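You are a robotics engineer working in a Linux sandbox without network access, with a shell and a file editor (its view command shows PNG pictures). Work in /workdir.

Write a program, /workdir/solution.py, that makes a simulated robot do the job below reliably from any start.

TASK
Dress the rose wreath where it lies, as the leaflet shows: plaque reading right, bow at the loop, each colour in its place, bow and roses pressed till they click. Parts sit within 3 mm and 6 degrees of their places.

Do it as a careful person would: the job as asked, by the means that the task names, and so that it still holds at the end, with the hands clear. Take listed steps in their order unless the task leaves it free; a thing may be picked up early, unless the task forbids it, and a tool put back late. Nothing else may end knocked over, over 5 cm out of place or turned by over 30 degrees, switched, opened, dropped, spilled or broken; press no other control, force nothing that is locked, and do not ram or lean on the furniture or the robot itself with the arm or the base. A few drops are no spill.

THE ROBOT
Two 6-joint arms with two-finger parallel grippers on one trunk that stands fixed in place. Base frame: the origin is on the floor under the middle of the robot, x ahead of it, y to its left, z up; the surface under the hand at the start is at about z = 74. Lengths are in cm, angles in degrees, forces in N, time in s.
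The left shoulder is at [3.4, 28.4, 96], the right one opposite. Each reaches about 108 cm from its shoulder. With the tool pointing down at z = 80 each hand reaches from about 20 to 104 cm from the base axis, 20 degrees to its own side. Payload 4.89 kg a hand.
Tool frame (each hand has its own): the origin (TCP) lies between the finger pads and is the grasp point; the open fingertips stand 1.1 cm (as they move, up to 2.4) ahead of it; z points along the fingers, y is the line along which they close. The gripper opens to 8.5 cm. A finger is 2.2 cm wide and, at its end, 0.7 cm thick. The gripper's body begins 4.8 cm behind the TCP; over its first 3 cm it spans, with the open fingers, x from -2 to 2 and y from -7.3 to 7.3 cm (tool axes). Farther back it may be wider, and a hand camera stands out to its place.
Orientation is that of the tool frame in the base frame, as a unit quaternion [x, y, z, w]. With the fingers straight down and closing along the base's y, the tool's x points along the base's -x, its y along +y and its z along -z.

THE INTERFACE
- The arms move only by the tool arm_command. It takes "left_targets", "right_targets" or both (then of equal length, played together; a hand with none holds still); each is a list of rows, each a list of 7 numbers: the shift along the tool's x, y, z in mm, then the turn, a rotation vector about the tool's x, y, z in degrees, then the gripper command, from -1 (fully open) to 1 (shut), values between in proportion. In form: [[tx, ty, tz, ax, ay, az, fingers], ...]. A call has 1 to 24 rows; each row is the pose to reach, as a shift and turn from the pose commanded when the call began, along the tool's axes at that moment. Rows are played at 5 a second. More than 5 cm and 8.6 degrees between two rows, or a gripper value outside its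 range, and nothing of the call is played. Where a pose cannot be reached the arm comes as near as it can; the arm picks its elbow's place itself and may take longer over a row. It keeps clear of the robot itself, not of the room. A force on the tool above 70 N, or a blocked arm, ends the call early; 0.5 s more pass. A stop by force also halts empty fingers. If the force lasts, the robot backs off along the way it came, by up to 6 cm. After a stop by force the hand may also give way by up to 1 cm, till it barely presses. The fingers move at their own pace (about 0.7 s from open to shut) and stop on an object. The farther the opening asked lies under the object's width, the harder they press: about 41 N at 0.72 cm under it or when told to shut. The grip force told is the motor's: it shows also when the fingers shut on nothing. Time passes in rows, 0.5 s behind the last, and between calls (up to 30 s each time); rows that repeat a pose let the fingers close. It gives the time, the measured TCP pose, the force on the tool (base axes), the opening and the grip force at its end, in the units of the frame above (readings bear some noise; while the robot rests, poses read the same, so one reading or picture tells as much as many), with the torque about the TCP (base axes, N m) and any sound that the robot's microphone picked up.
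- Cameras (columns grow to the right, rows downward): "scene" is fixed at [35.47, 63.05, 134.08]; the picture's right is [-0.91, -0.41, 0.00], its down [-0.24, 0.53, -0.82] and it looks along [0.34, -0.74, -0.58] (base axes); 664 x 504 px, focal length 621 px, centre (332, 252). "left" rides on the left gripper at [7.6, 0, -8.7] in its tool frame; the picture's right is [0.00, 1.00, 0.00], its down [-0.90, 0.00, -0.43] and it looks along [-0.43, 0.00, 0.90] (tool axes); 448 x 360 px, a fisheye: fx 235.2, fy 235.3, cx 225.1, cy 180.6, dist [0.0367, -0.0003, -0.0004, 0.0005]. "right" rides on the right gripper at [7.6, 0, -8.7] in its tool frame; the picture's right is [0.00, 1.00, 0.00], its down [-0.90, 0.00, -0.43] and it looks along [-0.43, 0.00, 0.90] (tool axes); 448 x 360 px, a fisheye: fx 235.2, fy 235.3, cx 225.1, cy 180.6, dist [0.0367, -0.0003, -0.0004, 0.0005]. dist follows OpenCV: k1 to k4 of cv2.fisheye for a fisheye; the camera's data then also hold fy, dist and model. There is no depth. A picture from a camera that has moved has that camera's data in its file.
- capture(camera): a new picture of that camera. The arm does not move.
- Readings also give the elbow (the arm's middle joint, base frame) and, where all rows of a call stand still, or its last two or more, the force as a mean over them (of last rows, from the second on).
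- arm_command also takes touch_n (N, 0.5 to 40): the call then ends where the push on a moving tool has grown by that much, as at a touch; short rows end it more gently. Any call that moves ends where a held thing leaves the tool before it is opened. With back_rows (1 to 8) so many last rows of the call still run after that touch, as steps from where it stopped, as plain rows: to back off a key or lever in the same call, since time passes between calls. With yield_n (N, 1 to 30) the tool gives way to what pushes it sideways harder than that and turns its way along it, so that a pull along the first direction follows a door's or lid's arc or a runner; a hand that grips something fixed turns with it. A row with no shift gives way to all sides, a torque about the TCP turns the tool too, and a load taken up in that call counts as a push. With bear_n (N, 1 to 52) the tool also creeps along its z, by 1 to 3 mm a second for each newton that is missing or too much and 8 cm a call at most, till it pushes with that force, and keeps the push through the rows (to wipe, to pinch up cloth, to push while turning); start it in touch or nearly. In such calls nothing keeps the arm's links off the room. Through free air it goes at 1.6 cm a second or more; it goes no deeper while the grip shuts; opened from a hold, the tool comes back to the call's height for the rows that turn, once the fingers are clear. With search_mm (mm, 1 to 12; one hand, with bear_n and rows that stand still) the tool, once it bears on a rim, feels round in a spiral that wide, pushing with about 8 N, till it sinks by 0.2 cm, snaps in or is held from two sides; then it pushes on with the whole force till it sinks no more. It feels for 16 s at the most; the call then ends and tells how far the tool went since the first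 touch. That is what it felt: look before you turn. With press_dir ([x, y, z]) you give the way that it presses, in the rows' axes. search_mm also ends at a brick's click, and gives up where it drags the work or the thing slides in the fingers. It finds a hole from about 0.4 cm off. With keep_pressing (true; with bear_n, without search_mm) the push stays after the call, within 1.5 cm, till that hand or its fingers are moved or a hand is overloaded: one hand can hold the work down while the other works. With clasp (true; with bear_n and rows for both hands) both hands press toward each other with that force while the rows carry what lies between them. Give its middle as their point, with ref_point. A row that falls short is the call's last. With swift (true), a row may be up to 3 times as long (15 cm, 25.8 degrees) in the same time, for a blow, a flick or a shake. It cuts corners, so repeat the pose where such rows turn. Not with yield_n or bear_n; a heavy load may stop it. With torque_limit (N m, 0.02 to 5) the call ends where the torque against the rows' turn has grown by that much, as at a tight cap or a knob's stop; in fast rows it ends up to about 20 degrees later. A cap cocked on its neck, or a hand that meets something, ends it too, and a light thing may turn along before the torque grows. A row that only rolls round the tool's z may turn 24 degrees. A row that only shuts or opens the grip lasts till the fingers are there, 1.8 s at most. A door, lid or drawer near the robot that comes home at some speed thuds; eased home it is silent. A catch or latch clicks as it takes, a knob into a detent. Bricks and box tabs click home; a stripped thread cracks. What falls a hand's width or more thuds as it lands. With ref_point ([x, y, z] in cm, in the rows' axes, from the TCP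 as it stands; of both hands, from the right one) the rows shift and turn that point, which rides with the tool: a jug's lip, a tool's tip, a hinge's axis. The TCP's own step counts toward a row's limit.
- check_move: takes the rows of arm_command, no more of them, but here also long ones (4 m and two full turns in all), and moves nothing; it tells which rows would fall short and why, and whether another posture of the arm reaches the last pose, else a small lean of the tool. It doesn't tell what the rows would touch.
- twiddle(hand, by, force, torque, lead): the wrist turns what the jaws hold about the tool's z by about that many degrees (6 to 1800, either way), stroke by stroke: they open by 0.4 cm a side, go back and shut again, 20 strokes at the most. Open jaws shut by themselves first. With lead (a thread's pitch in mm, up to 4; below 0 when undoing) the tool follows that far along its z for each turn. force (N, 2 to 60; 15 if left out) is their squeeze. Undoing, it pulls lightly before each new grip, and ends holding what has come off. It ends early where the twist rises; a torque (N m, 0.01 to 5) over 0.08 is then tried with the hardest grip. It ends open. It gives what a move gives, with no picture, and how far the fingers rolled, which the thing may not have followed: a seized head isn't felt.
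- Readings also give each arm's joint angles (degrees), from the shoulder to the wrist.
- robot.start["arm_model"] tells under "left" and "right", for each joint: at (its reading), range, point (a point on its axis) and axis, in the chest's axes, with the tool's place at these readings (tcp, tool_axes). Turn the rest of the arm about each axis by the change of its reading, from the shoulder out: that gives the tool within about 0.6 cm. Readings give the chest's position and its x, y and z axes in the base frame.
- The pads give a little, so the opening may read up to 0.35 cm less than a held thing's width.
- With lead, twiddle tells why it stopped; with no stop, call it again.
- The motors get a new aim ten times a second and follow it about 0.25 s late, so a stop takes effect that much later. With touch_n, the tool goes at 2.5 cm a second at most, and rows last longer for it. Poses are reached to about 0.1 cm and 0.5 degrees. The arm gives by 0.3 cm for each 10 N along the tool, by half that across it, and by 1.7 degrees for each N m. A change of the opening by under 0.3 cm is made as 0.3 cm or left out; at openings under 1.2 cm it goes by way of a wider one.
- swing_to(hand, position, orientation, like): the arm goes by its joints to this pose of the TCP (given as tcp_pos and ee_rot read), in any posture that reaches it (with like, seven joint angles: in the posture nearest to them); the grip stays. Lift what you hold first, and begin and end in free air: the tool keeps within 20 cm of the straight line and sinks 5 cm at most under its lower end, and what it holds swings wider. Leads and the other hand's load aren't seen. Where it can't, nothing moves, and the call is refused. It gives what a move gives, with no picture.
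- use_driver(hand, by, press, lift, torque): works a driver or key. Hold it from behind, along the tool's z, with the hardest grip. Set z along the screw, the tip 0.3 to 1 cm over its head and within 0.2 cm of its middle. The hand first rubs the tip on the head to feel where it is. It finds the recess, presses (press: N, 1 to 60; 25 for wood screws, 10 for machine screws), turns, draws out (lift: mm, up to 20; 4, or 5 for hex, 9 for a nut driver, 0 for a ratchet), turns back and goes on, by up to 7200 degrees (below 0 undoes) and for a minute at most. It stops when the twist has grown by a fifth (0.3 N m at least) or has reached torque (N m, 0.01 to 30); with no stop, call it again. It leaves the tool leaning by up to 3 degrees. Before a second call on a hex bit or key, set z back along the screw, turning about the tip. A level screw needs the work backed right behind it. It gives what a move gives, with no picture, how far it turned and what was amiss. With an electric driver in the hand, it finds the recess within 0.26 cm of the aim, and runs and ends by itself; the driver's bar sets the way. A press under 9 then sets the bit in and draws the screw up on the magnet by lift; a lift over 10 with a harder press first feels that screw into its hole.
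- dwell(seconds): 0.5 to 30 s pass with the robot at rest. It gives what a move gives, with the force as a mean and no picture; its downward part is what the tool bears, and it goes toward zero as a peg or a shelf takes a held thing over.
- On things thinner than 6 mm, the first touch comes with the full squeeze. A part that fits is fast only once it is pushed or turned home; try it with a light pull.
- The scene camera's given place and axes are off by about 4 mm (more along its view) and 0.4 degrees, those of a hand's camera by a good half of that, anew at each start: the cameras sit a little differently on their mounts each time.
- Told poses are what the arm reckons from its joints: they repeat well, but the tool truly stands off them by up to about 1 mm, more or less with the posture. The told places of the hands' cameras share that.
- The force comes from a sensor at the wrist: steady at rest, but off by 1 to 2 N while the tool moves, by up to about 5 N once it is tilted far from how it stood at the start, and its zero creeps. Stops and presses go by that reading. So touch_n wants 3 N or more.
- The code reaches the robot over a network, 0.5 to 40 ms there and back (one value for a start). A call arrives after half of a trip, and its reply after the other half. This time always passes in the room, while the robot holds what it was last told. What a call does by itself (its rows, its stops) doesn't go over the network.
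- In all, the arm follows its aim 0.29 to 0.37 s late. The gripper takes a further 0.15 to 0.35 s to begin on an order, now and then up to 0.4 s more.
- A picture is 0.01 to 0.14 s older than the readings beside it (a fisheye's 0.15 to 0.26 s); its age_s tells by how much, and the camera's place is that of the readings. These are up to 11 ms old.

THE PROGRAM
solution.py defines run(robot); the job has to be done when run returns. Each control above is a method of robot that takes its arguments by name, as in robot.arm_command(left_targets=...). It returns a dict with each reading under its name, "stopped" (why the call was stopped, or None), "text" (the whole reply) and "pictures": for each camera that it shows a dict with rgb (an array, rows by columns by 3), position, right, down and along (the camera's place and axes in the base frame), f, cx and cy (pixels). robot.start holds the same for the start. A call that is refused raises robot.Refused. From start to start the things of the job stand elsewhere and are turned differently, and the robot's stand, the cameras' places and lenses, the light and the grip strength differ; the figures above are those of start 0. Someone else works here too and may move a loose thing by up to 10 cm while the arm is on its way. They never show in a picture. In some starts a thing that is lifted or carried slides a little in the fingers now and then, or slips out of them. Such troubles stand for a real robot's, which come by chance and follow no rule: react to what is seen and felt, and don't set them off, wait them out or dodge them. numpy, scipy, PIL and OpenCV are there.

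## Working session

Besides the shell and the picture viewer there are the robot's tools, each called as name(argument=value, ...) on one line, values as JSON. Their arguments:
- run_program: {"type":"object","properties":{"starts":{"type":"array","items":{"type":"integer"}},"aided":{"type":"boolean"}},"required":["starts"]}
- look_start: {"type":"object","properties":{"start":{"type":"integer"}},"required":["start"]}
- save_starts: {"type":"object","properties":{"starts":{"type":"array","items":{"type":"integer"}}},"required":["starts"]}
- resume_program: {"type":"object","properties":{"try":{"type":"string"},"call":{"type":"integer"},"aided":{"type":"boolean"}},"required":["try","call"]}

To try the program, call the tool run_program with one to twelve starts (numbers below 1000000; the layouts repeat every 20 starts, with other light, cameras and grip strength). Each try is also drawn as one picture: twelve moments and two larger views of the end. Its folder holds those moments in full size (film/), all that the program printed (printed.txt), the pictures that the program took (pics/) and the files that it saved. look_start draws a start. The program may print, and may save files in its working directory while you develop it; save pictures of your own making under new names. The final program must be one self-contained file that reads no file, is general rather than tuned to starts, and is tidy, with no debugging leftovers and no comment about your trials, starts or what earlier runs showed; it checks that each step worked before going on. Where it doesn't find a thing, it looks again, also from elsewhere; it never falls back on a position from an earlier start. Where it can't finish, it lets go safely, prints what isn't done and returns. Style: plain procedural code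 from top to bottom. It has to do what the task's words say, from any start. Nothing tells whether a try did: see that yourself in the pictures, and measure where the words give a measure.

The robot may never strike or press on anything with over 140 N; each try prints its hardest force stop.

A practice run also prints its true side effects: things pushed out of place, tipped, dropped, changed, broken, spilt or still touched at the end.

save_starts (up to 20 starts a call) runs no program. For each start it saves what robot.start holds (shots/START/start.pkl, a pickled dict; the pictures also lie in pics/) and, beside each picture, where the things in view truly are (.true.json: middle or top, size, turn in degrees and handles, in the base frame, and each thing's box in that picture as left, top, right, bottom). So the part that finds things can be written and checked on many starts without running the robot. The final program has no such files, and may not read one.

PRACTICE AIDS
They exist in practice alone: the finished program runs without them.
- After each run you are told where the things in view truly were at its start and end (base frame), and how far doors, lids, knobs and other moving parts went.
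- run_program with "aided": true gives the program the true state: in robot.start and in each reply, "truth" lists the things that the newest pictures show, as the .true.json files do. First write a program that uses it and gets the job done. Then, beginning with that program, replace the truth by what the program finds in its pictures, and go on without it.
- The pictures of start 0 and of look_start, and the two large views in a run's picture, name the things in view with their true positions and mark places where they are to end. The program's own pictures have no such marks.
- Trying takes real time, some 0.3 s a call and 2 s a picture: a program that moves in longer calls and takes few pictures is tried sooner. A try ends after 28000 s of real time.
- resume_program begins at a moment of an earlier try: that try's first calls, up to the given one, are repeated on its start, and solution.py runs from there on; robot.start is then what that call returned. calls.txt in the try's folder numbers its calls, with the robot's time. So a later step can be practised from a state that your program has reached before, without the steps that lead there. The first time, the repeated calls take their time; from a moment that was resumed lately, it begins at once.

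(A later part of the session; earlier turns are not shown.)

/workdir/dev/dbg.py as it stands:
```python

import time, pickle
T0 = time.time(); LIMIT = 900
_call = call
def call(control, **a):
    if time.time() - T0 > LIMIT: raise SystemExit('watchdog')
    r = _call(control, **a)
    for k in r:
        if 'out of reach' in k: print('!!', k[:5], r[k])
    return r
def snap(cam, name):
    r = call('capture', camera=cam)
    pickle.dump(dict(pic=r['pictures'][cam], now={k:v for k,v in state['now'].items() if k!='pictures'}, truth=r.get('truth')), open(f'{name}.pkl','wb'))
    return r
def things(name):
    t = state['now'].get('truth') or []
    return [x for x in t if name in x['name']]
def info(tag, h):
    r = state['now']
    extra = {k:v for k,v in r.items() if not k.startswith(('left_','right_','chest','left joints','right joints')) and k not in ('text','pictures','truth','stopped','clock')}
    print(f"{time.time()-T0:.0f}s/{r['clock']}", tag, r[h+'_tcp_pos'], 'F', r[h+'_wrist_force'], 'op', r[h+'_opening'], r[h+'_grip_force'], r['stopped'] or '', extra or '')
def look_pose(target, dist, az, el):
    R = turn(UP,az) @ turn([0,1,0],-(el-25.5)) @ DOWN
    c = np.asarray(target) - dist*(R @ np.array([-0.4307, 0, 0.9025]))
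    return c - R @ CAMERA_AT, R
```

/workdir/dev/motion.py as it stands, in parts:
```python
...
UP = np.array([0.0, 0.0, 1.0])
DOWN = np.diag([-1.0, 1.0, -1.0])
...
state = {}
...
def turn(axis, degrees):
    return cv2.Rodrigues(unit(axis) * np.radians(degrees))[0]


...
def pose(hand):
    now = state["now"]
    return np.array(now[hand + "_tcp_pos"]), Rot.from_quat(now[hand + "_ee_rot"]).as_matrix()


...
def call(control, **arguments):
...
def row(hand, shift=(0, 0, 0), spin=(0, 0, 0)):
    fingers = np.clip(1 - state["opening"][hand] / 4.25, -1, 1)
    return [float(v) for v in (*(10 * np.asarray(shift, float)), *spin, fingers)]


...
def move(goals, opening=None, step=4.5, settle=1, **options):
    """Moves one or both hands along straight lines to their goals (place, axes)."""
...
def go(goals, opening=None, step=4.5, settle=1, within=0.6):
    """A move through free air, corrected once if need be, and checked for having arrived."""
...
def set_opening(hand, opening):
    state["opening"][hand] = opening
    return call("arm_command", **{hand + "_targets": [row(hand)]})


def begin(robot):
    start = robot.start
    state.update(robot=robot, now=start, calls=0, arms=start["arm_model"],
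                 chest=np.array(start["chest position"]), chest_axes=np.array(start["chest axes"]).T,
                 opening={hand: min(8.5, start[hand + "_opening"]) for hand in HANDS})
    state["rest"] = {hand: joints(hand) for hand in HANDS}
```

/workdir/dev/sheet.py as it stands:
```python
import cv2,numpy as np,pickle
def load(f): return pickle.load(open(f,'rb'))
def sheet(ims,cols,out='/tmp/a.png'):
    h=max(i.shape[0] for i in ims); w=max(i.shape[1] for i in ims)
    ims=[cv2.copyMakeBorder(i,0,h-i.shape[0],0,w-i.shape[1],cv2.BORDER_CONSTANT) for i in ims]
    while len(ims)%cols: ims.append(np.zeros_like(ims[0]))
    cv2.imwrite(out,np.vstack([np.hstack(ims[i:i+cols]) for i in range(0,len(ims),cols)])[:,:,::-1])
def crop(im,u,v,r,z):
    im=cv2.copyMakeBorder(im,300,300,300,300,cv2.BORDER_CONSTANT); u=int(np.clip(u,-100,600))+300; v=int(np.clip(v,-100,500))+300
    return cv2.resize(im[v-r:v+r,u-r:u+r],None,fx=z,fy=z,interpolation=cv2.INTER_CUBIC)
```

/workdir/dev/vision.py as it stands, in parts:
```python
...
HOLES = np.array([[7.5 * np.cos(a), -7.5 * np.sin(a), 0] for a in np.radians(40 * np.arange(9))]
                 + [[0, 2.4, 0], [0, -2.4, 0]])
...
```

```bash
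cd /workdir/dev; cat > e5.py <<'E'
def pick(h, p, R, w, wg):
    p=np.array(p,float)
    go({h:(p+[0,0,6], R)}, {h:w}, settle=2)
    go({h:(p, R)}, step=1.5, settle=3)
    for g in wg:
        set_opening(h,g); info(f'grip {g}',h)
    go({h:(p+[0,0,5], R)}, step=1.5); info('lifted',h)
def near(p):
    t=[x for x in state['now'].get('truth') or [] if np.linalg.norm(np.array(x['centre'][:2])-p[:2])<2.5]
    print('   ',[(x['name'][:6],x['centre'],x['tilt'],x['yaw']) for x in t])
def down(h,p,R):
    go({h:(p+[0,0,1.5], R)}, step=2, settle=3)
    r=move({h:(p-[0,0,.1], R)}, step=0.12, settle=0, touch_n=3); r['stopped']=r['stopped'] and 'touch'
    for k in list(r):
        if k.startswith('stopped in'): del r[k]
    info('down %.2f'%(pose(h)[0][2]-p[2]),h); near(p)
    return pose(h)[0][2]-p[2]
def ramp(h,p,fs,stop=True):
    for f in fs:
        r=call('arm_command', **{h+'_targets':[row(h)]*4}, bear_n=f); info(f'bear {f}',h)
        if r.get('heard') and stop: break
    near(p)
    r=call('arm_command', **{h+'_targets':[row(h)]*3}, bear_n=1); info('eased',h)
def leave(h,w):
    set_opening(h,w); p,R=pose(h); move({h:(p+[0,0,5],R)},step=2); info('left',h); near(p)
def top(h,p,R,height,fs):
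    z=76.2+height+2.4
    go({h:(np.r_[p[:2],z+2],R)},{h:0},settle=4)
    r=move({h:(np.r_[p[:2],z-.6],R)}, step=0.2, settle=0, touch_n=3); r['stopped']=r['stopped'] and 'touch'
    for k in list(r):
        if k.startswith('stopped in'): del r[k]
    info('top %.2f'%(pose(h)[0][2]-z),h)
    ramp(h,p,fs,False); move({h:(pose(h)[0]+[0,0,5],R)}); near(p)
def run(robot):
    global LIMIT
    LIMIT=400
    begin(robot)
    T=robot.start['truth']
    C=np.array([t for t in T if 'ring' in t['name']][0]['centre'])+[-1.4,0,0]; C[2]=0
    hole=lambda k: C+HOLES[k]+[0,0,78.75]
    h='left'; key=(round(C[0]),round(C[1]+.1))
    go({'right':(np.array([50,-35,95.]), DOWN)})
    A,B=C+[.5,15,78.65],C+[.5,21,78.65]
    if key==(71,9):
        pick(h,A,DOWN,4.8,[2.7]); go({h:(hole(7)+[0,0,5],DOWN)}); down(h,hole(7),DOWN); ramp(h,hole(7),(4,6,8,10,12,15,20)); leave(h,4.6)
        pick(h,B,DOWN,4.8,[3.0]); go({h:(hole(6)+[0,0,5],DOWN)}); down(h,hole(6),DOWN); leave(h,4.6); top(h,hole(6),DOWN,1.8,(5,8,11,14,18))
    if key==(71,-6):
        pick(h,A,DOWN,4.8,[2.7]); go({h:(hole(7)+[0,0,5],DOWN)})
        for d in ((.1,0),(-.1,0),(0,.1),(0,-.1),(.18,0),(-.18,0),(0,.18),(0,-.18),(.26,0),(-.26,0)):
            print(d); down(h,hole(7)+[*d,0],DOWN); move({h:(pose(h)[0]+[0,0,1.5],DOWN)},step=.5)
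        down(h,hole(7)+[.25,.2,0],DOWN)
        r=call('arm_command',left_targets=[row(h)]*3,bear_n=10,search_mm=4); info('search',h); near(hole(7)); leave(h,4.6)
    if key==(66,9):
        R=turn(UP,-90)@DOWN
        pick(h,C+[10,18,76.1+.25+2.4],R,3.4,[2.4,2.0,1.6,1.2,.7]); near(C+[10,18,0])
        p=hole(0)+[0,0,.1]; go({h:(p+[0,0,5],R)}); down(h,p,R); leave(h,3); top(h,p,DOWN,1.2,(5,8,11,14,18))
    if key==(61,4):
        pick(h,A,DOWN,4.8,[2.3]); go({h:(hole(7)+[0,0,5],DOWN)}); down(h,hole(7)+[-.2,.2,0],DOWN)
        r=call('arm_command',left_targets=[row(h)]*3,bear_n=10,search_mm=4); info('search',h); near(hole(7)); leave(h,4.6)
        pick(h,B,DOWN,4.8,[0]); go({h:(hole(6)+[0,0,5],DOWN)}); down(h,hole(6),DOWN); leave(h,4.6)
E
cat motion.py vision.py dbg.py e5.py > ../solution.py
```

```text
(no output)
```

run_program(starts=[13,1,3,10], aided=true)

```text
start 13: the program ran to its end; ended at 56 s after 31 calls; force stops 0; side effects: none; picture: runs/006_start13/film.png
truly, at the start (base frame, cm): welcome plaque middle [80.9, -9.5, 75.8], turned -90.0 degrees; pink wreath rose middle [55.1, -10.2, 75.4], turned -117.0 degrees; yellow wreath rose middle [57.6, 14.5, 75.4], turned -111.0 degrees; purple wreath rose middle [71.4, 29.5, 76.5], turned -90.0 degrees; pink wreath rose middle [71.4, 23.5, 76.5], turned -90.0 degrees; yellow wreath rose middle [71.4, -12.5, 76.5], turned -90.0 degrees; purple wreath rose middle [56.0, 0.5, 75.4], turned -47.0 degrees; pink wreath rose middle [55.2, 31.0, 75.4], turned 117.0 degrees; yellow wreath rose middle [71.4, -6.5, 76.5], turned -90.0 degrees; card bow middle [79.9, 26.5, 76.2], turned -90.0 degrees; wreath ring middle [72.3, 8.5, 75.5], turned -90.0 degrees; wreath project board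 middle [73.9, 8.5, 75.0], turned -90.0 degrees
truly, at the end (base frame, cm): welcome plaque middle [80.9, -9.5, 75.8], turned -90.0 degrees; pink wreath rose middle [55.1, -10.2, 75.4], turned -117.0 degrees; yellow wreath rose middle [57.6, 14.5, 75.4], turned -111.0 degrees; purple wreath rose middle [67.2, 15.0, 76.6], turned -90.0 degrees; pink wreath rose middle [72.2, 15.9, 76.6], turned -90.0 degrees; yellow wreath rose middle [71.4, -12.5, 76.5], turned -90.0 degrees; purple wreath rose middle [56.0, 0.5, 75.4], turned -47.0 degrees; pink wreath rose middle [55.2, 31.0, 75.4], turned 117.0 degrees; yellow wreath rose middle [71.4, -6.5, 76.5], turned -90.0 degrees; card bow middle [79.9, 26.5, 76.2], turned -90.0 degrees; wreath ring middle [72.3, 8.6, 75.5], turned -90.0 degrees; wreath project board middle [73.9, 8.5, 75.0], turned -90.0 degrees; wreath leaflet middle [101.3, 7.1, 87.3], turned -91.0 degrees
6s/8.3 grip 2.7 [71.47, 23.57, 78.66] F [0.1, -0.5, 0.5] op 3.17 18.5  
8s/10.0 lifted [71.37, 23.49, 83.67] F [0.7, 0.2, 0.1] op 3.17 18.9  
16s/16.6 down 0.12 [72.23, 15.87, 78.87] F [-0.2, 0.0, 1.3] op 3.23 21.6 touch 
    [('pink w', [72.2, 15.9, 76.7], 1, -90.0)]
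18s/18.1 bear 4 [72.24, 15.87, 78.85] F [-0.2, -0.1, 3.9] op 3.23 21.3  
21s/19.6 bear 6 [72.24, 15.83, 78.76] F [-1.9, -0.2, 5.3] op 3.23 21.5  {'heard': 'snap'}
    [('pink w', [72.2, 15.9, 76.6], 1, -90.0)]
23s/20.9 eased [72.24, 15.83, 78.76] F [-0.2, 0.0, 0.6] op 3.23 21.3  
26s/23.7 left [72.26, 15.84, 83.79] F [0.5, 0.1, -0.8] op 4.59 0.1  
    [('pink w', [72.2, 15.9, 76.6], 0, -90.0)]
31s/29.6 grip 3.0 [71.42, 29.52, 78.67] F [0.8, 0.0, 0.1] op 3.33 10.6  
32s/31.4 lifted [71.38, 29.53, 83.7] F [-0.1, -0.3, -0.7] op 3.33 10.8  
41s/38.3 down 0.15 [67.18, 15.02, 78.9] F [-0.1, -0.2, 0.8] op 3.37 12.5 touch 
    [('purple', [67.2, 15.0, 76.7], 1, -90.0)]
43s/41.1 left [67.2, 14.99, 83.83] F [0.2, 0.2, 0.2] op 4.65 0.2  
    [('purple', [67.2, 15.0, 76.7], 0, -90.0)]
47s/46.0 top 0.07 [67.17, 14.96, 80.47] F [-0.2, -0.1, 0.2] op 0.0 31.4 touch {'heard': 'snap'}
49s/47.5 bear 5 [67.17, 14.96, 80.38] F [-1.9, 0.4, 6.9] op 0.0 28.5  
51s/49.0 bear 8 [67.17, 14.96, 80.38] F [-3.1, 0.6, 8.7] op 0.0 29.2  
54s/50.5 bear 11 [67.17, 14.96, 80.37] F [-3.4, 0.4, 11.5] op 0.0 29.5  
56s/52.0 bear 14 [67.17, 14.96, 80.37] F [-4.4, 1.0, 13.7] op 0.0 29.3  
58s/53.5 bear 18 [67.18, 14.96, 80.36] F [-5.5, 1.1, 17.7] op 0.0 28.8  
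    [('purple', [67.2, 15.0, 76.6], 0, -90.0)]
59s/54.8 eased [67.17, 14.97, 80.39] F [-0.2, -0.2, 0.8] op 0.0 29.0  
    [('purple', [67.2, 15.0, 76.6], 0, -90.0)]

start 1: the program ran to its end; ended at 90 s after 41 calls; force stops 0; side effects: none; picture: runs/006_start1/film.png
truly, at the start (base frame, cm): welcome plaque middle [83.4, -21.0, 75.5], turned -19.0 degrees; pink wreath rose middle [65.3, -30.3, 75.8], turned 106.0 degrees; yellow wreath rose middle [64.4, 8.5, 76.5], turned -90.0 degrees; purple wreath rose middle [71.4, 14.5, 76.5], turned -90.0 degrees; pink wreath rose middle [71.4, 8.5, 76.5], turned -90.0 degrees; yellow wreath rose middle [71.4, -27.5, 76.5], turned -90.0 degrees; purple wreath rose middle [57.6, -23.8, 75.4], turned -153.0 degrees; pink wreath rose middle [62.3, 22.4, 76.2], turned 97.0 degrees; yellow wreath rose middle [71.4, -21.5, 76.5], turned -90.0 degrees; card bow middle [77.9, 14.5, 75.9], turned -52.0 degrees; wreath ring middle [72.3, -6.5, 75.5], turned -90.0 degrees; wreath project board middle [73.9, -6.5, 75.0], turned -90.0 degrees
truly, at the end (base frame, cm): welcome plaque middle [83.4, -21.0, 75.5], turned -19.0 degrees; pink wreath rose middle [65.3, -30.3, 75.8], turned 106.0 degrees; yellow wreath rose middle [64.4, 8.5, 76.5], turned -90.0 degrees; purple wreath rose middle [71.4, 14.5, 76.5], turned -90.0 degrees; pink wreath rose middle [72.6, 1.3, 77.6], turned -91.0 degrees; yellow wreath rose middle [71.4, -27.5, 76.5], turned -90.0 degrees; purple wreath rose middle [57.6, -23.8, 75.4], turned -153.0 degrees; pink wreath rose middle [62.3, 22.4, 76.2], turned 97.0 degrees; yellow wreath rose middle [71.4, -21.5, 76.5], turned -90.0 degrees; card bow middle [77.9, 14.5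, 75.9], turned -52.0 degrees; wreath ring middle [72.3, -6.3, 75.5], turned -90.0 degrees; wreath project board middle [73.9, -6.5, 75.0], turned -90.0 degrees; wreath leaflet middle [100.9, -8.9, 87.3], turned -90.0 degrees
6s/8.0 grip 2.7 [71.42, 8.47, 78.68] F [-0.3, -0.6, 1.0] op 3.27 17.3  
7s/9.6 lifted [71.43, 8.45, 83.67] F [-0.2, -0.3, 0.1] op 3.27 16.7  
(0.1, 0)
15s/16.0 down 0.15 [72.24, 0.92, 78.9] F [-0.3, -0.5, 1.3] op 3.35 19.9 touch 
    [('pink w', [72.2, 1.0, 76.7], 0, -90.0)]
(-0.1, 0)
23s/22.2 down 0.15 [72.09, 0.87, 78.9] F [-0.3, -1.2, 1.6] op 3.35 20.0 touch 
    [('pink w', [72.1, 0.9, 76.7], 0, -90.0)]
(0, 0.1)
32s/28.7 down 0.13 [72.15, 0.93, 78.88] F [0.0, -0.7, 1.1] op 3.35 19.7 touch 
    [('pink w', [72.1, 1.0, 76.7], 0, -90.0)]
(0, -0.1)
38s/33.6 down 0.83 [72.21, 0.8, 79.58] F [-0.9, -0.1, -0.2] op 3.35 19.4 touch 
    [('pink w', [72.2, 0.9, 77.4], 0, -90.0)]
(0.18, 0)
43s/38.5 down 1.02 [72.38, 0.85, 79.77] F [-0.2, -0.7, 1.3] op 3.35 19.6 touch 
    [('pink w', [72.3, 0.9, 77.6], 0, -90.0)]
(-0.18, 0)
51s/44.9 down 0.13 [72.1, 0.87, 78.88] F [0.0, -1.0, 1.6] op 3.35 19.4 touch 
    [('pink w', [72.1, 0.9, 76.7], 0, -90.0)]
(0, 0.18)
57s/49.7 down 1.04 [72.09, 1.09, 79.79] F [-0.5, -1.1, 0.8] op 3.35 19.5 touch 
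    [('pink w', [72.1, 1.2, 77.6], 1, -90.0)]
(0, -0.18)
62s/54.8 down 1.01 [72.23, 0.71, 79.76] F [0.0, -0.8, 1.3] op 3.35 19.6 touch 
    [('pink w', [72.2, 0.8, 77.6], 0, -90.0)]
(0.26, 0)
66s/59.6 down 1.01 [72.43, 0.9, 79.76] F [-0.6, -0.8, 1.7] op 3.35 19.7 touch 
    [('pink w', [72.4, 1.0, 77.6], 1, -90.0)]
(-0.26, 0)
71s/64.6 down 1.01 [71.94, 0.87, 79.76] F [0.2, -0.7, 1.1] op 3.35 19.4 touch 
    [('pink w', [71.9, 0.9, 77.6], 0, -90.0)]
76s/69.5 down 1.02 [72.52, 1.08, 79.77] F [-0.2, -0.6, 1.2] op 3.35 20.0 touch 
    [('pink w', [72.5, 1.2, 77.6], 0, -90.0)]
105s/86.8 search [72.64, 1.23, 79.53] F [0.1, -1.9, 7.5] op 3.35 19.7  {'the left tool went since the first touch': [0.12, 0.14, -0.19]}
    [('pink w', [72.6, 1.3, 77.6], 0, -91.0)]
109s/89.9 left [72.57, 1.32, 84.12] F [-1.1, -0.4, -0.3] op 4.59 0.0  
    [('pink w', [72.6, 1.3, 77.6], 0, -91.0)]

start 3: the program ran to its end; ended at 43 s after 24 calls; force stops 0; side effects: none; picture: runs/006_start3/film.png
truly, at the start (base frame, cm): welcome plaque middle [75.1, -6.1, 75.5], turned 14.0 degrees; pink wreath rose middle [60.6, -19.2, 76.2], turned 23.0 degrees; yellow wreath rose middle [50.7, 17.1, 75.4], turned -173.0 degrees; purple wreath rose middle [66.4, 29.5, 76.5], turned -90.0 degrees; pink wreath rose middle [66.4, 23.5, 76.5], turned -90.0 degrees; yellow wreath rose middle [69.3, -12.7, 75.8], turned -25.0 degrees; purple wreath rose middle [52.3, -6.9, 75.4], turned -115.0 degrees; pink wreath rose middle [52.3, 31.1, 75.4], turned -23.0 degrees; yellow wreath rose middle [66.4, -6.5, 76.5], turned -90.0 degrees; card bow middle [76.6, 26.3, 76.2], turned -90.0 degrees; wreath ring middle [67.3, 8.5, 75.5], turned -90.0 degrees; wreath project board middle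 [68.9, 8.5, 75.0], turned -90.0 degrees
truly, at the end (base frame, cm): welcome plaque middle [75.1, -6.1, 75.5], turned 14.0 degrees; pink wreath rose middle [60.6, -19.2, 76.2], turned 23.0 degrees; yellow wreath rose middle [50.7, 17.1, 75.4], turned -173.0 degrees; purple wreath rose middle [66.4, 29.5, 76.5], turned -90.0 degrees; pink wreath rose middle [66.4, 23.5, 76.5], turned -90.0 degrees; yellow wreath rose middle [69.3, -12.7, 75.8], turned -25.0 degrees; purple wreath rose middle [52.3, -6.9, 75.4], turned -115.0 degrees; pink wreath rose middle [52.3, 31.1, 75.4], turned -23.0 degrees; yellow wreath rose middle [66.4, -6.5, 76.5], turned -90.0 degrees; card bow middle [76.6, 26.3, 76.2], turned -90.0 degrees; wreath project board middle [68.9, 8.5, 75.0], turned -90.0 degrees; wreath ring middle [67.3, 8.5, 75.5], turned -90.0 degrees; wreath leaflet middle [96.5, 8.5, 87.3], turned -88.0 degrees
8s/8.9 grip 2.4 [76.3, 26.5, 79.43] F [8.4, -0.9, 11.7] op 2.69 5.5  
9s/9.9 grip 2.0 [76.23, 26.51, 79.59] F [5.9, -0.2, 14.0] op 2.17 4.3  
11s/11.2 grip 1.6 [76.36, 26.51, 79.59] F [8.7, -1.1, 13.7] op 1.78 5.0  
13s/12.4 grip 1.2 [76.27, 26.53, 79.6] F [7.7, -1.0, 13.4] op 1.4 3.7  
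15s/13.7 grip 0.7 [76.25, 26.51, 79.61] F [7.7, 0.3, 14.7] op 0.94 3.9  
17s/16.1 lifted [75.89, 26.45, 83.71] F [-0.3, -1.3, -0.5] op 0.77 0.1  
    [('card b', [76.6, 26.3, 76.2], 0, -90.0)]
22s/23.1 down -0.10 [73.49, 8.44, 78.75] F [0.7, -0.1, -0.1] op 0.77 0.0  
    []
24s/25.8 left [73.42, 8.52, 83.78] F [0.9, -0.4, 0.2] op 2.97 0.0  
    []
29s/32.9 top -0.55 [73.4, 8.45, 79.25] F [0.0, -0.8, 0.4] op 0.0 17.9  
30s/34.4 bear 5 [73.37, 8.52, 78.51] F [0.1, -0.8, -0.7] op 0.0 18.1  
33s/35.8 bear 8 [73.37, 8.52, 78.51] F [-2.3, 0.4, 9.8] op 0.0 12.2  
37s/37.3 bear 11 [73.37, 8.52, 78.5] F [-2.9, 1.0, 11.4] op 0.0 12.3  
40s/38.7 bear 14 [73.37, 8.52, 78.5] F [-4.4, 1.1, 15.6] op 0.0 12.1  
43s/40.2 bear 18 [73.37, 8.52, 78.5] F [-4.9, 1.3, 17.3] op 0.0 11.9  
    []
45s/41.4 eased [73.37, 8.52, 78.51] F [0.3, -0.2, 1.7] op 0.0 12.1  
    []

start 10: the program ran to its end; ended at 40 s after 20 calls; force stops 0; side effects: wreath rose2 broken; wreath rose3 broken; picture: runs/006_start10/film.png
truly, at the start (base frame, cm): welcome plaque middle [66.7, -12.9, 75.5], turned -80.0 degrees; pink wreath rose middle [47.8, -19.6, 75.4], turned -110.0 degrees; yellow wreath rose middle [45.9, 22.8, 75.4], turned -33.0 degrees; purple wreath rose middle [61.4, 24.5, 76.5], turned -90.0 degrees; pink wreath rose middle [61.4, 18.5, 76.5], turned -90.0 degrees; yellow wreath rose middle [61.4, -17.5, 76.5], turned -90.0 degrees; purple wreath rose middle [44.8, -12.5, 75.4], turned -5.0 degrees; pink wreath rose middle [47.4, 31.0, 75.4], turned 76.0 degrees; yellow wreath rose middle [61.4, -11.5, 76.5], turned -90.0 degrees; card bow middle [67.4, 18.5, 75.9], turned -111.0 degrees; wreath ring middle [62.3, 3.5, 75.5], turned -90.0 degrees; wreath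 project board middle [63.9, 3.5, 75.0], turned -90.0 degrees; wreath leaflet middle [91.4, 5.4, 87.3], turned -88.0 degrees
truly, at the end (base frame, cm): welcome plaque middle [66.7, -12.9, 75.5], turned -80.0 degrees; pink wreath rose middle [47.8, -19.6, 75.4], turned -110.0 degrees; yellow wreath rose middle [45.9, 22.8, 75.4], turned -33.0 degrees; purple wreath rose middle [57.2, 9.8, 76.7], turned -89.0 degrees; pink wreath rose middle [62.1, 10.8, 76.6], turned -90.0 degrees; yellow wreath rose middle [61.4, -17.5, 76.5], turned -90.0 degrees; purple wreath rose middle [44.8, -12.5, 75.4], turned -5.0 degrees; pink wreath rose middle [47.4, 31.0, 75.4], turned 76.0 degrees; yellow wreath rose middle [61.4, -11.5, 76.5], turned -90.0 degrees; card bow middle [67.4, 18.5, 75.9], turned -111.0 degrees; wreath ring middle [62.4, 3.5, 75.5], turned -90.0 degrees; wreath project board middle [63.9, 3.5, 75.0], turned -90.0 degrees; wreath leaflet middle [91.4, 5.4, 87.3], turned -88.0 degrees
6s/7.8 grip 2.3 [61.46, 18.45, 78.69] F [-0.2, -0.4, 0.1] op 2.83 30.2  {'heard': 'crack'}
8s/9.4 lifted [61.4, 18.51, 83.61] F [0.4, -0.2, 0.0] op 2.83 24.1  
13s/14.3 down 1.03 [62.0, 11.1, 79.78] F [0.2, -0.3, 1.3] op 2.83 23.9 touch 
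    [('pink w', [62.0, 11.1, 77.6], 1, -90.0)]
24s/21.6 search [62.12, 10.72, 78.75] F [1.3, -1.1, 1.7] op 2.92 26.9 stopped in row 3 (left hand): it sank and bears again, or is held from two sides; the commanded pose is now the measured one {'the left tool went since the first touch': [0.12, -0.38, -0.98], 'heard': 'snap', 'stopped in row 3 (left hand)': 'it sank and bears again, or is held from two sides; the commanded pose is now the measured one'}
    [('pink w', [62.1, 10.7, 76.6], 1, -90.0)]
27s/24.2 left [62.14, 10.71, 83.72] F [0.1, 0.0, -0.5] op 4.64 0.0  
    [('pink w', [62.1, 10.7, 76.6], 0, -90.0)]
32s/30.3 grip 0 [61.37, 24.48, 78.73] F [-0.4, -0.2, 2.1] op 2.68 41.5  {'heard': 'crack'}
34s/31.9 lifted [61.44, 24.52, 83.57] F [0.0, -0.3, -0.9] op 2.6 41.8  
40s/37.3 down 0.94 [57.19, 9.96, 79.69] F [-0.1, -0.2, -0.2] op 2.6 42.4 touch 
    [('purple', [57.2, 10.0, 77.4], 0, -90.0)]
42s/39.9 left [57.2, 9.98, 84.71] F [0.2, -0.3, -0.9] op 4.64 0.0  
    [('purple', [57.2, 9.8, 76.7], 0, -89.0)]
```

```bash
cd /workdir/dev; ls ../runs/006_start3/film; python3 - <<'E'
from sheet import *
import json
ims=[]
for s in (3,13,0):
  for cam in ('scene','left'):
    t=[t for t in json.load(open(f'../shots/{s}/pics/000_{cam}.true.json'))['things'] if 'bow' in t['name']]
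    im=cv2.imread(f'../shots/{s}/pics/000_{cam}.png')[:,:,::-1]
    if t:
        b=t[0]['box']; print(s,cam,t[0]); r=45 if cam=='scene' else 30
        ims.append(crop(im,(b[0]+b[2])/2,(b[1]+b[3])/2,r,180/r))
sheet(ims,3)
E
```

```text
00_0s.png
01_5s.png
02_5s.png
03_11s.png
04_18s.png
05_23s.png
06_23s.png
07_30s.png
08_36s.png
09_41s.png
10_41s.png
11_43s.png
3 scene {'name': 'card bow', 'centre': [76.6, 26.3, 76.2], 'size': [5.2, 4.2, 2.2], 'yaw': -90.0, 'tilt': 0, 'foot_top_z': [75.1, 77.4], 'box': [103, 301, 149, 333]}
3 left {'name': 'card bow', 'centre': [76.6, 26.3, 76.2], 'size': [5.2, 4.2, 2.2], 'yaw': -90.0, 'tilt': 0, 'foot_top_z': [75.1, 77.4], 'box': [226, 228, 250, 246]}
13 scene {'name': 'card bow', 'centre': [79.9, 26.5, 76.2], 'size': [5.2, 4.2, 2.2], 'yaw': -90.0, 'tilt': 0, 'foot_top_z': [75.1, 77.3], 'box': [102, 306, 148, 340]}
13 left {'name': 'card bow', 'centre': [79.9, 26.5, 76.2], 'size': [5.2, 4.2, 2.2], 'yaw': -90.0, 'tilt': 0, 'foot_top_z': [75.1, 77.3], 'box': [210, 208, 241, 232]}
0 scene {'name': 'card bow', 'centre': [84.9, 16.5, 76.2], 'size': [5.2, 4.2, 2.2], 'yaw': -90.0, 'tilt': 0, 'foot_top_z': [75.1, 77.3], 'box': [122, 311, 168, 345]}
0 left {'name': 'card bow', 'centre': [84.9, 16.5, 76.2], 'size': [5.2, 4.2, 2.2], 'yaw': -90.0, 'tilt': 0, 'foot_top_z': [75.1, 77.3], 'box': [201, 252, 223, 268]}
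```

View /tmp/a.png

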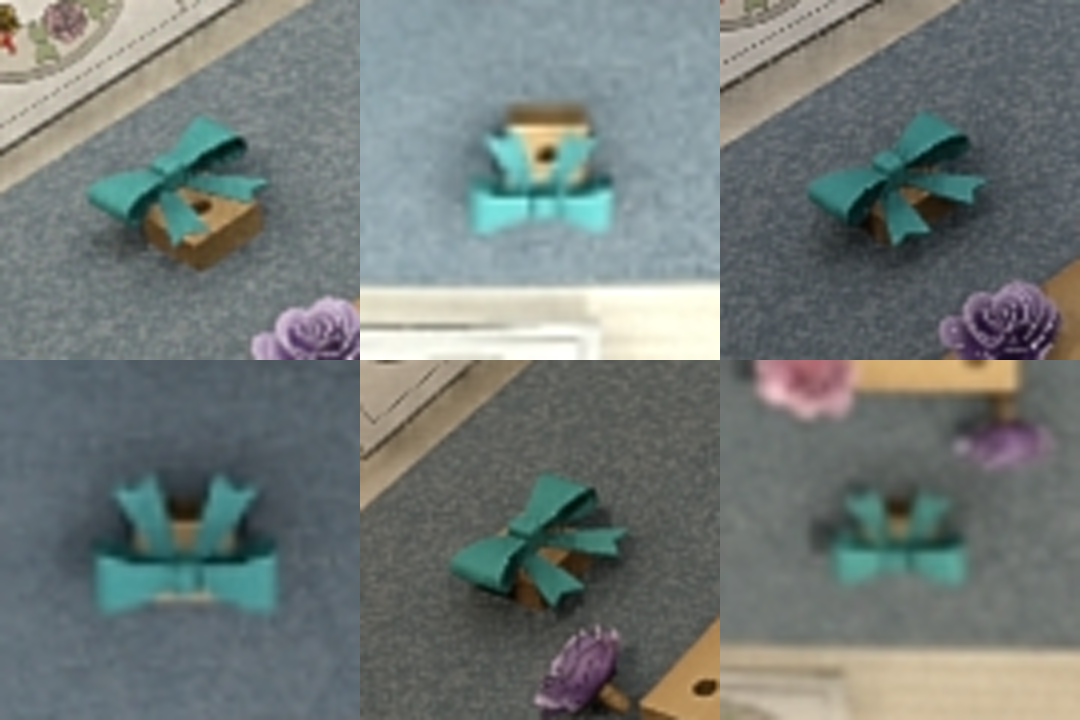

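```bash
cd /workdir/dev
python3 - <<'E'
s=open('e5.py').read()
s=s[:s.index("    if key==(71,9):")]+'''    R=turn(UP,-90)@DOWN
    pick(h,C+[10,18,76.1+(.25 if key==(71,9) else .55)+2.4],R,3.4,[2.4,2.0,1.6,1.2,.7]); near(C+[10,18,0])
    snap(h,'own')
    p=hole(0)+[0,0,.1 if key==(71,9) else .4]; go({h:(p+[0,0,5],R)}); down(h,p,R); leave(h,3); top(h,p,DOWN,1.2,(5,8,14))
'''
open('e6.py','w').write(s)
E
cat motion.py vision.py dbg.py e6.py > ../solution.py
```

```text
(no output)
```

run_program(starts=[13,0], aided=true)

```text
start 13: the program ran to its end; ended at 39 s after 22 calls; force stops 0; side effects: none; picture: runs/007_start13/film.png
truly, at the start (base frame, cm): welcome plaque middle [80.9, -9.5, 75.8], turned -90.0 degrees; pink wreath rose middle [55.1, -10.2, 75.4], turned -117.0 degrees; yellow wreath rose middle [57.6, 14.5, 75.4], turned -111.0 degrees; purple wreath rose middle [71.4, 29.5, 76.5], turned -90.0 degrees; pink wreath rose middle [71.4, 23.5, 76.5], turned -90.0 degrees; yellow wreath rose middle [71.4, -12.5, 76.5], turned -90.0 degrees; purple wreath rose middle [56.0, 0.5, 75.4], turned -47.0 degrees; pink wreath rose middle [55.2, 31.0, 75.4], turned 117.0 degrees; yellow wreath rose middle [71.4, -6.5, 76.5], turned -90.0 degrees; card bow middle [79.9, 26.5, 76.2], turned -90.0 degrees; wreath ring middle [72.3, 8.5, 75.5], turned -90.0 degrees; wreath project board middle [73.9, 8.5, 75.0], turned -90.0 degrees
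truly, at the end (base frame, cm): welcome plaque middle [80.9, -9.5, 75.8], turned -90.0 degrees; pink wreath rose middle [55.1, -10.2, 75.4], turned -117.0 degrees; yellow wreath rose middle [57.6, 14.5, 75.4], turned -111.0 degrees; purple wreath rose middle [71.4, 29.5, 76.5], turned -90.0 degrees; pink wreath rose middle [71.4, 23.5, 76.5], turned -90.0 degrees; yellow wreath rose middle [71.4, -12.5, 76.5], turned -90.0 degrees; purple wreath rose middle [56.0, 0.5, 75.4], turned -47.0 degrees; pink wreath rose middle [55.2, 31.0, 75.4], turned 117.0 degrees; yellow wreath rose middle [71.4, -6.5, 76.5], turned -90.0 degrees; card bow middle [77.3, 8.5, 76.4], turned -90.0 degrees; wreath project board middle [73.9, 8.5, 75.0], turned -90.0 degrees; wreath ring middle [72.3, 8.5, 75.5], turned -90.0 degrees; wreath leaflet middle [101.3, 7.1, 87.3], turned -91.0 degrees
5s/8.8 grip 2.4 [80.96, 26.52, 78.74] F [0.2, 0.7, 0.5] op 2.44 0.1  
6s/10.1 grip 2.0 [80.96, 26.52, 78.74] F [0.1, 0.4, 0.7] op 2.05 0.2  
7s/11.4 grip 1.6 [80.96, 26.52, 78.74] F [0.1, 0.4, 0.6] op 1.65 0.1  
8s/12.5 grip 1.2 [80.96, 26.52, 78.74] F [0.3, 0.4, 0.7] op 1.29 1.0  
11s/14.5 grip 0.7 [80.96, 26.52, 78.74] F [-0.3, 0.8, 0.5] op 1.29 31.9  
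12s/16.2 lifted [80.85, 26.44, 83.7] F [0.4, -0.7, 0.1] op 1.29 32.0  
    [('card b', [79.9, 26.4, 81.2], 1, -90.0)]
20s/22.0 down 0.86 [78.36, 8.48, 79.71] F [-0.4, 0.7, 0.9] op 1.29 31.4 touch 
    [('card b', [77.4, 8.4, 77.2], 1, -90.0)]
23s/25.0 left [78.42, 8.52, 84.73] F [0.4, -0.5, 0.0] op 3.04 0.1  
    [('card b', [77.3, 8.5, 76.5], 0, -90.0)]
28s/31.9 top 0.10 [78.36, 8.52, 79.9] F [-0.1, -0.5, 0.5] op 0.0 31.2 touch {'heard': 'snap'}
30s/33.5 bear 5 [78.37, 8.5, 79.86] F [-1.4, 0.5, 5.8] op 0.0 29.0  
32s/34.9 bear 8 [78.38, 8.5, 79.86] F [-2.3, 0.6, 8.3] op 0.0 29.1  
35s/36.5 bear 14 [78.38, 8.5, 79.86] F [-3.8, 1.1, 13.8] op 0.0 29.0  
    [('card b', [77.3, 8.5, 76.4], 0, -90.0)]
36s/37.7 eased [78.38, 8.5, 79.86] F [-0.1, -0.2, 1.1] op 0.0 31.2  
    [('card b', [77.3, 8.5, 76.4], 0, -90.0)]

start 0: the program ran to its end; ended at 38 s after 22 calls; force stops 0; side effects: none; picture: runs/007_start0/film.png
truly, at the start (base frame, cm): welcome plaque middle [85.9, -19.5, 75.8], turned -90.0 degrees; pink wreath rose middle [66.4, -23.3, 76.2], turned -170.0 degrees; yellow wreath rose middle [61.8, 14.0, 75.4], turned 144.0 degrees; purple wreath rose middle [80.0, 20.7, 75.8], turned 163.0 degrees; pink wreath rose middle [76.4, 13.5, 76.5], turned -90.0 degrees; yellow wreath rose middle [79.6, -23.2, 75.8], turned -63.0 degrees; purple wreath rose middle [63.4, -15.7, 75.4], turned 130.0 degrees; pink wreath rose middle [64.3, 26.3, 76.2], turned 50.0 degrees; yellow wreath rose middle [79.7, -16.6, 76.2], turned 127.0 degrees; card bow middle [84.9, 16.5, 76.2], turned -90.0 degrees; wreath ring middle [77.3, -1.5, 75.5], turned -90.0 degrees; wreath project board middle [78.9, -1.5, 75.0], turned -90.0 degrees
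truly, at the end (base frame, cm): welcome plaque middle [85.9, -19.5, 75.8], turned -90.0 degrees; pink wreath rose middle [66.4, -23.3, 76.2], turned -170.0 degrees; yellow wreath rose middle [61.8, 14.0, 75.4], turned 144.0 degrees; purple wreath rose middle [80.0, 20.7, 75.8], turned 163.0 degrees; pink wreath rose middle [76.4, 13.5, 76.5], turned -90.0 degrees; yellow wreath rose middle [79.6, -23.2, 75.8], turned -63.0 degrees; purple wreath rose middle [63.4, -15.7, 75.4], turned 130.0 degrees; pink wreath rose middle [64.3, 26.3, 76.2], turned 50.0 degrees; yellow wreath rose middle [79.7, -16.6, 76.2], turned 127.0 degrees; card bow middle [82.3, -1.5, 76.4], turned -86.0 degrees; wreath project board middle [78.9, -1.5, 75.0], turned -90.0 degrees; wreath ring middle [77.3, -1.5, 75.5], turned -90.0 degrees; wreath leaflet middle [106.1, -7.2, 87.3], turned -89.0 degrees
6s/8.9 grip 2.4 [85.9, 16.46, 79.06] F [0.1, -0.2, 0.4] op 2.39 0.0  
6s/10.1 grip 2.0 [85.9, 16.46, 79.06] F [-0.1, -0.2, 0.3] op 2.0 0.1  
7s/11.4 grip 1.6 [85.9, 16.46, 79.06] F [0.1, -0.2, 0.4] op 1.6 0.0  
9s/12.5 grip 1.2 [85.9, 16.46, 79.06] F [0.1, -0.4, 0.3] op 1.31 2.9  
10s/13.7 grip 0.7 [85.9, 16.46, 79.06] F [0.1, -0.3, 0.3] op 1.28 25.3  
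12s/15.4 lifted [85.9, 16.54, 83.99] F [0.5, -0.3, -0.7] op 1.28 26.0  
    [('card b', [84.9, 16.6, 81.2], 0, -90.0)]
19s/21.0 down 0.98 [83.44, -1.51, 80.13] F [0.6, 0.0, 1.0] op 1.28 25.8 touch 
    [('card b', [82.4, -1.4, 77.3], 1, -90.0)]
23s/24.3 left [83.42, -1.48, 85.16] F [-0.1, 0.1, -0.6] op 3.01 0.0  
    [('card b', [82.3, -1.6, 76.5], 0, -86.0)]
28s/31.2 top 0.05 [83.39, -1.49, 79.85] F [0.6, -0.3, 0.5] op 0.0 33.0 touch {'heard': 'snap'}
30s/32.7 bear 5 [83.4, -1.5, 79.8] F [-0.8, 0.5, 5.8] op 0.0 32.6  
32s/34.1 bear 8 [83.4, -1.5, 79.8] F [-1.4, 0.8, 7.6] op 0.0 31.2  
35s/35.6 bear 14 [83.43, -1.49, 79.82] F [-3.2, 1.4, 14.6] op 0.0 30.9  
    [('card b', [82.3, -1.5, 76.4], 0, -86.0)]
36s/36.9 eased [83.43, -1.49, 79.83] F [0.8, -0.3, 0.9] op 0.0 32.8  
    [('card b', [82.3, -1.5, 76.4], 0, -86.0)]
```

```bash
cd /workdir/dev
python3 - <<'E'
exec(open('t7.py').read().split("if __name__")[0])
ims=[]
for n in ['bow_-90','bow_0','bow_90','bow_own','plaque_-90','plaque_0','plaque_90','plaque_own']:
    x=load(f'../runs/004_start13/{n}.pkl'); ims.append(x['pic']['rgb'])
for n in ['0','45','90','own']:
    x=load(f'../runs/003_start13/rose_{n}.pkl'); p=x['pictures']; ims.append(list(p.values())[0]['rgb']); 
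print(x.keys(), x['state'].keys())
sheet(ims,4)
E
```

```text
Traceback (most recent call last):
  File "<stdin>", line 7, in <module>
KeyError: 'state'
```

View /tmp/a.png

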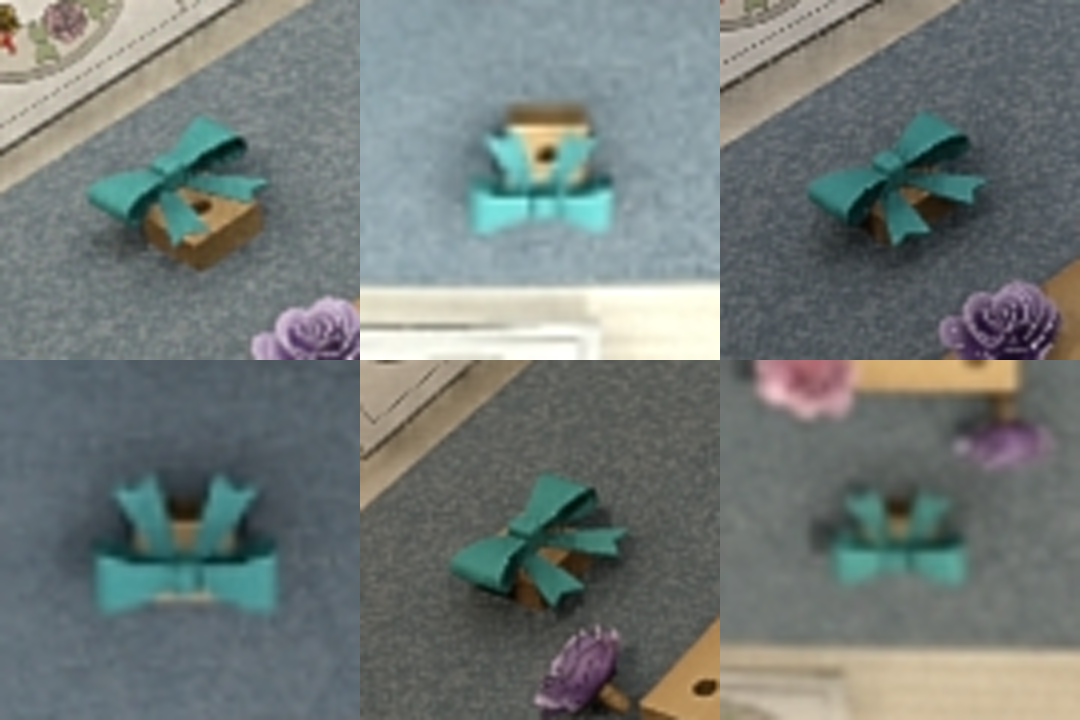

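```bash
cd /workdir/dev; python3 - <<'E'
exec(open('t7.py').read().split("if __name__")[0])
ims=[]
for n in ['bow_-90','bow_0','bow_90','bow_own','plaque_-90','plaque_0','plaque_90','plaque_own']:
    x=load(f'../runs/004_start13/{n}.pkl'); ims.append(x['pic']['rgb'])
for n in ['0','45','90','own']:
    x=load(f'../runs/003_start13/rose_{n}.pkl'); p=x['pictures']; ims.append(list(p.values())[0]['rgb']); 
sheet(ims,4)
E
```

```text
(no output)
```

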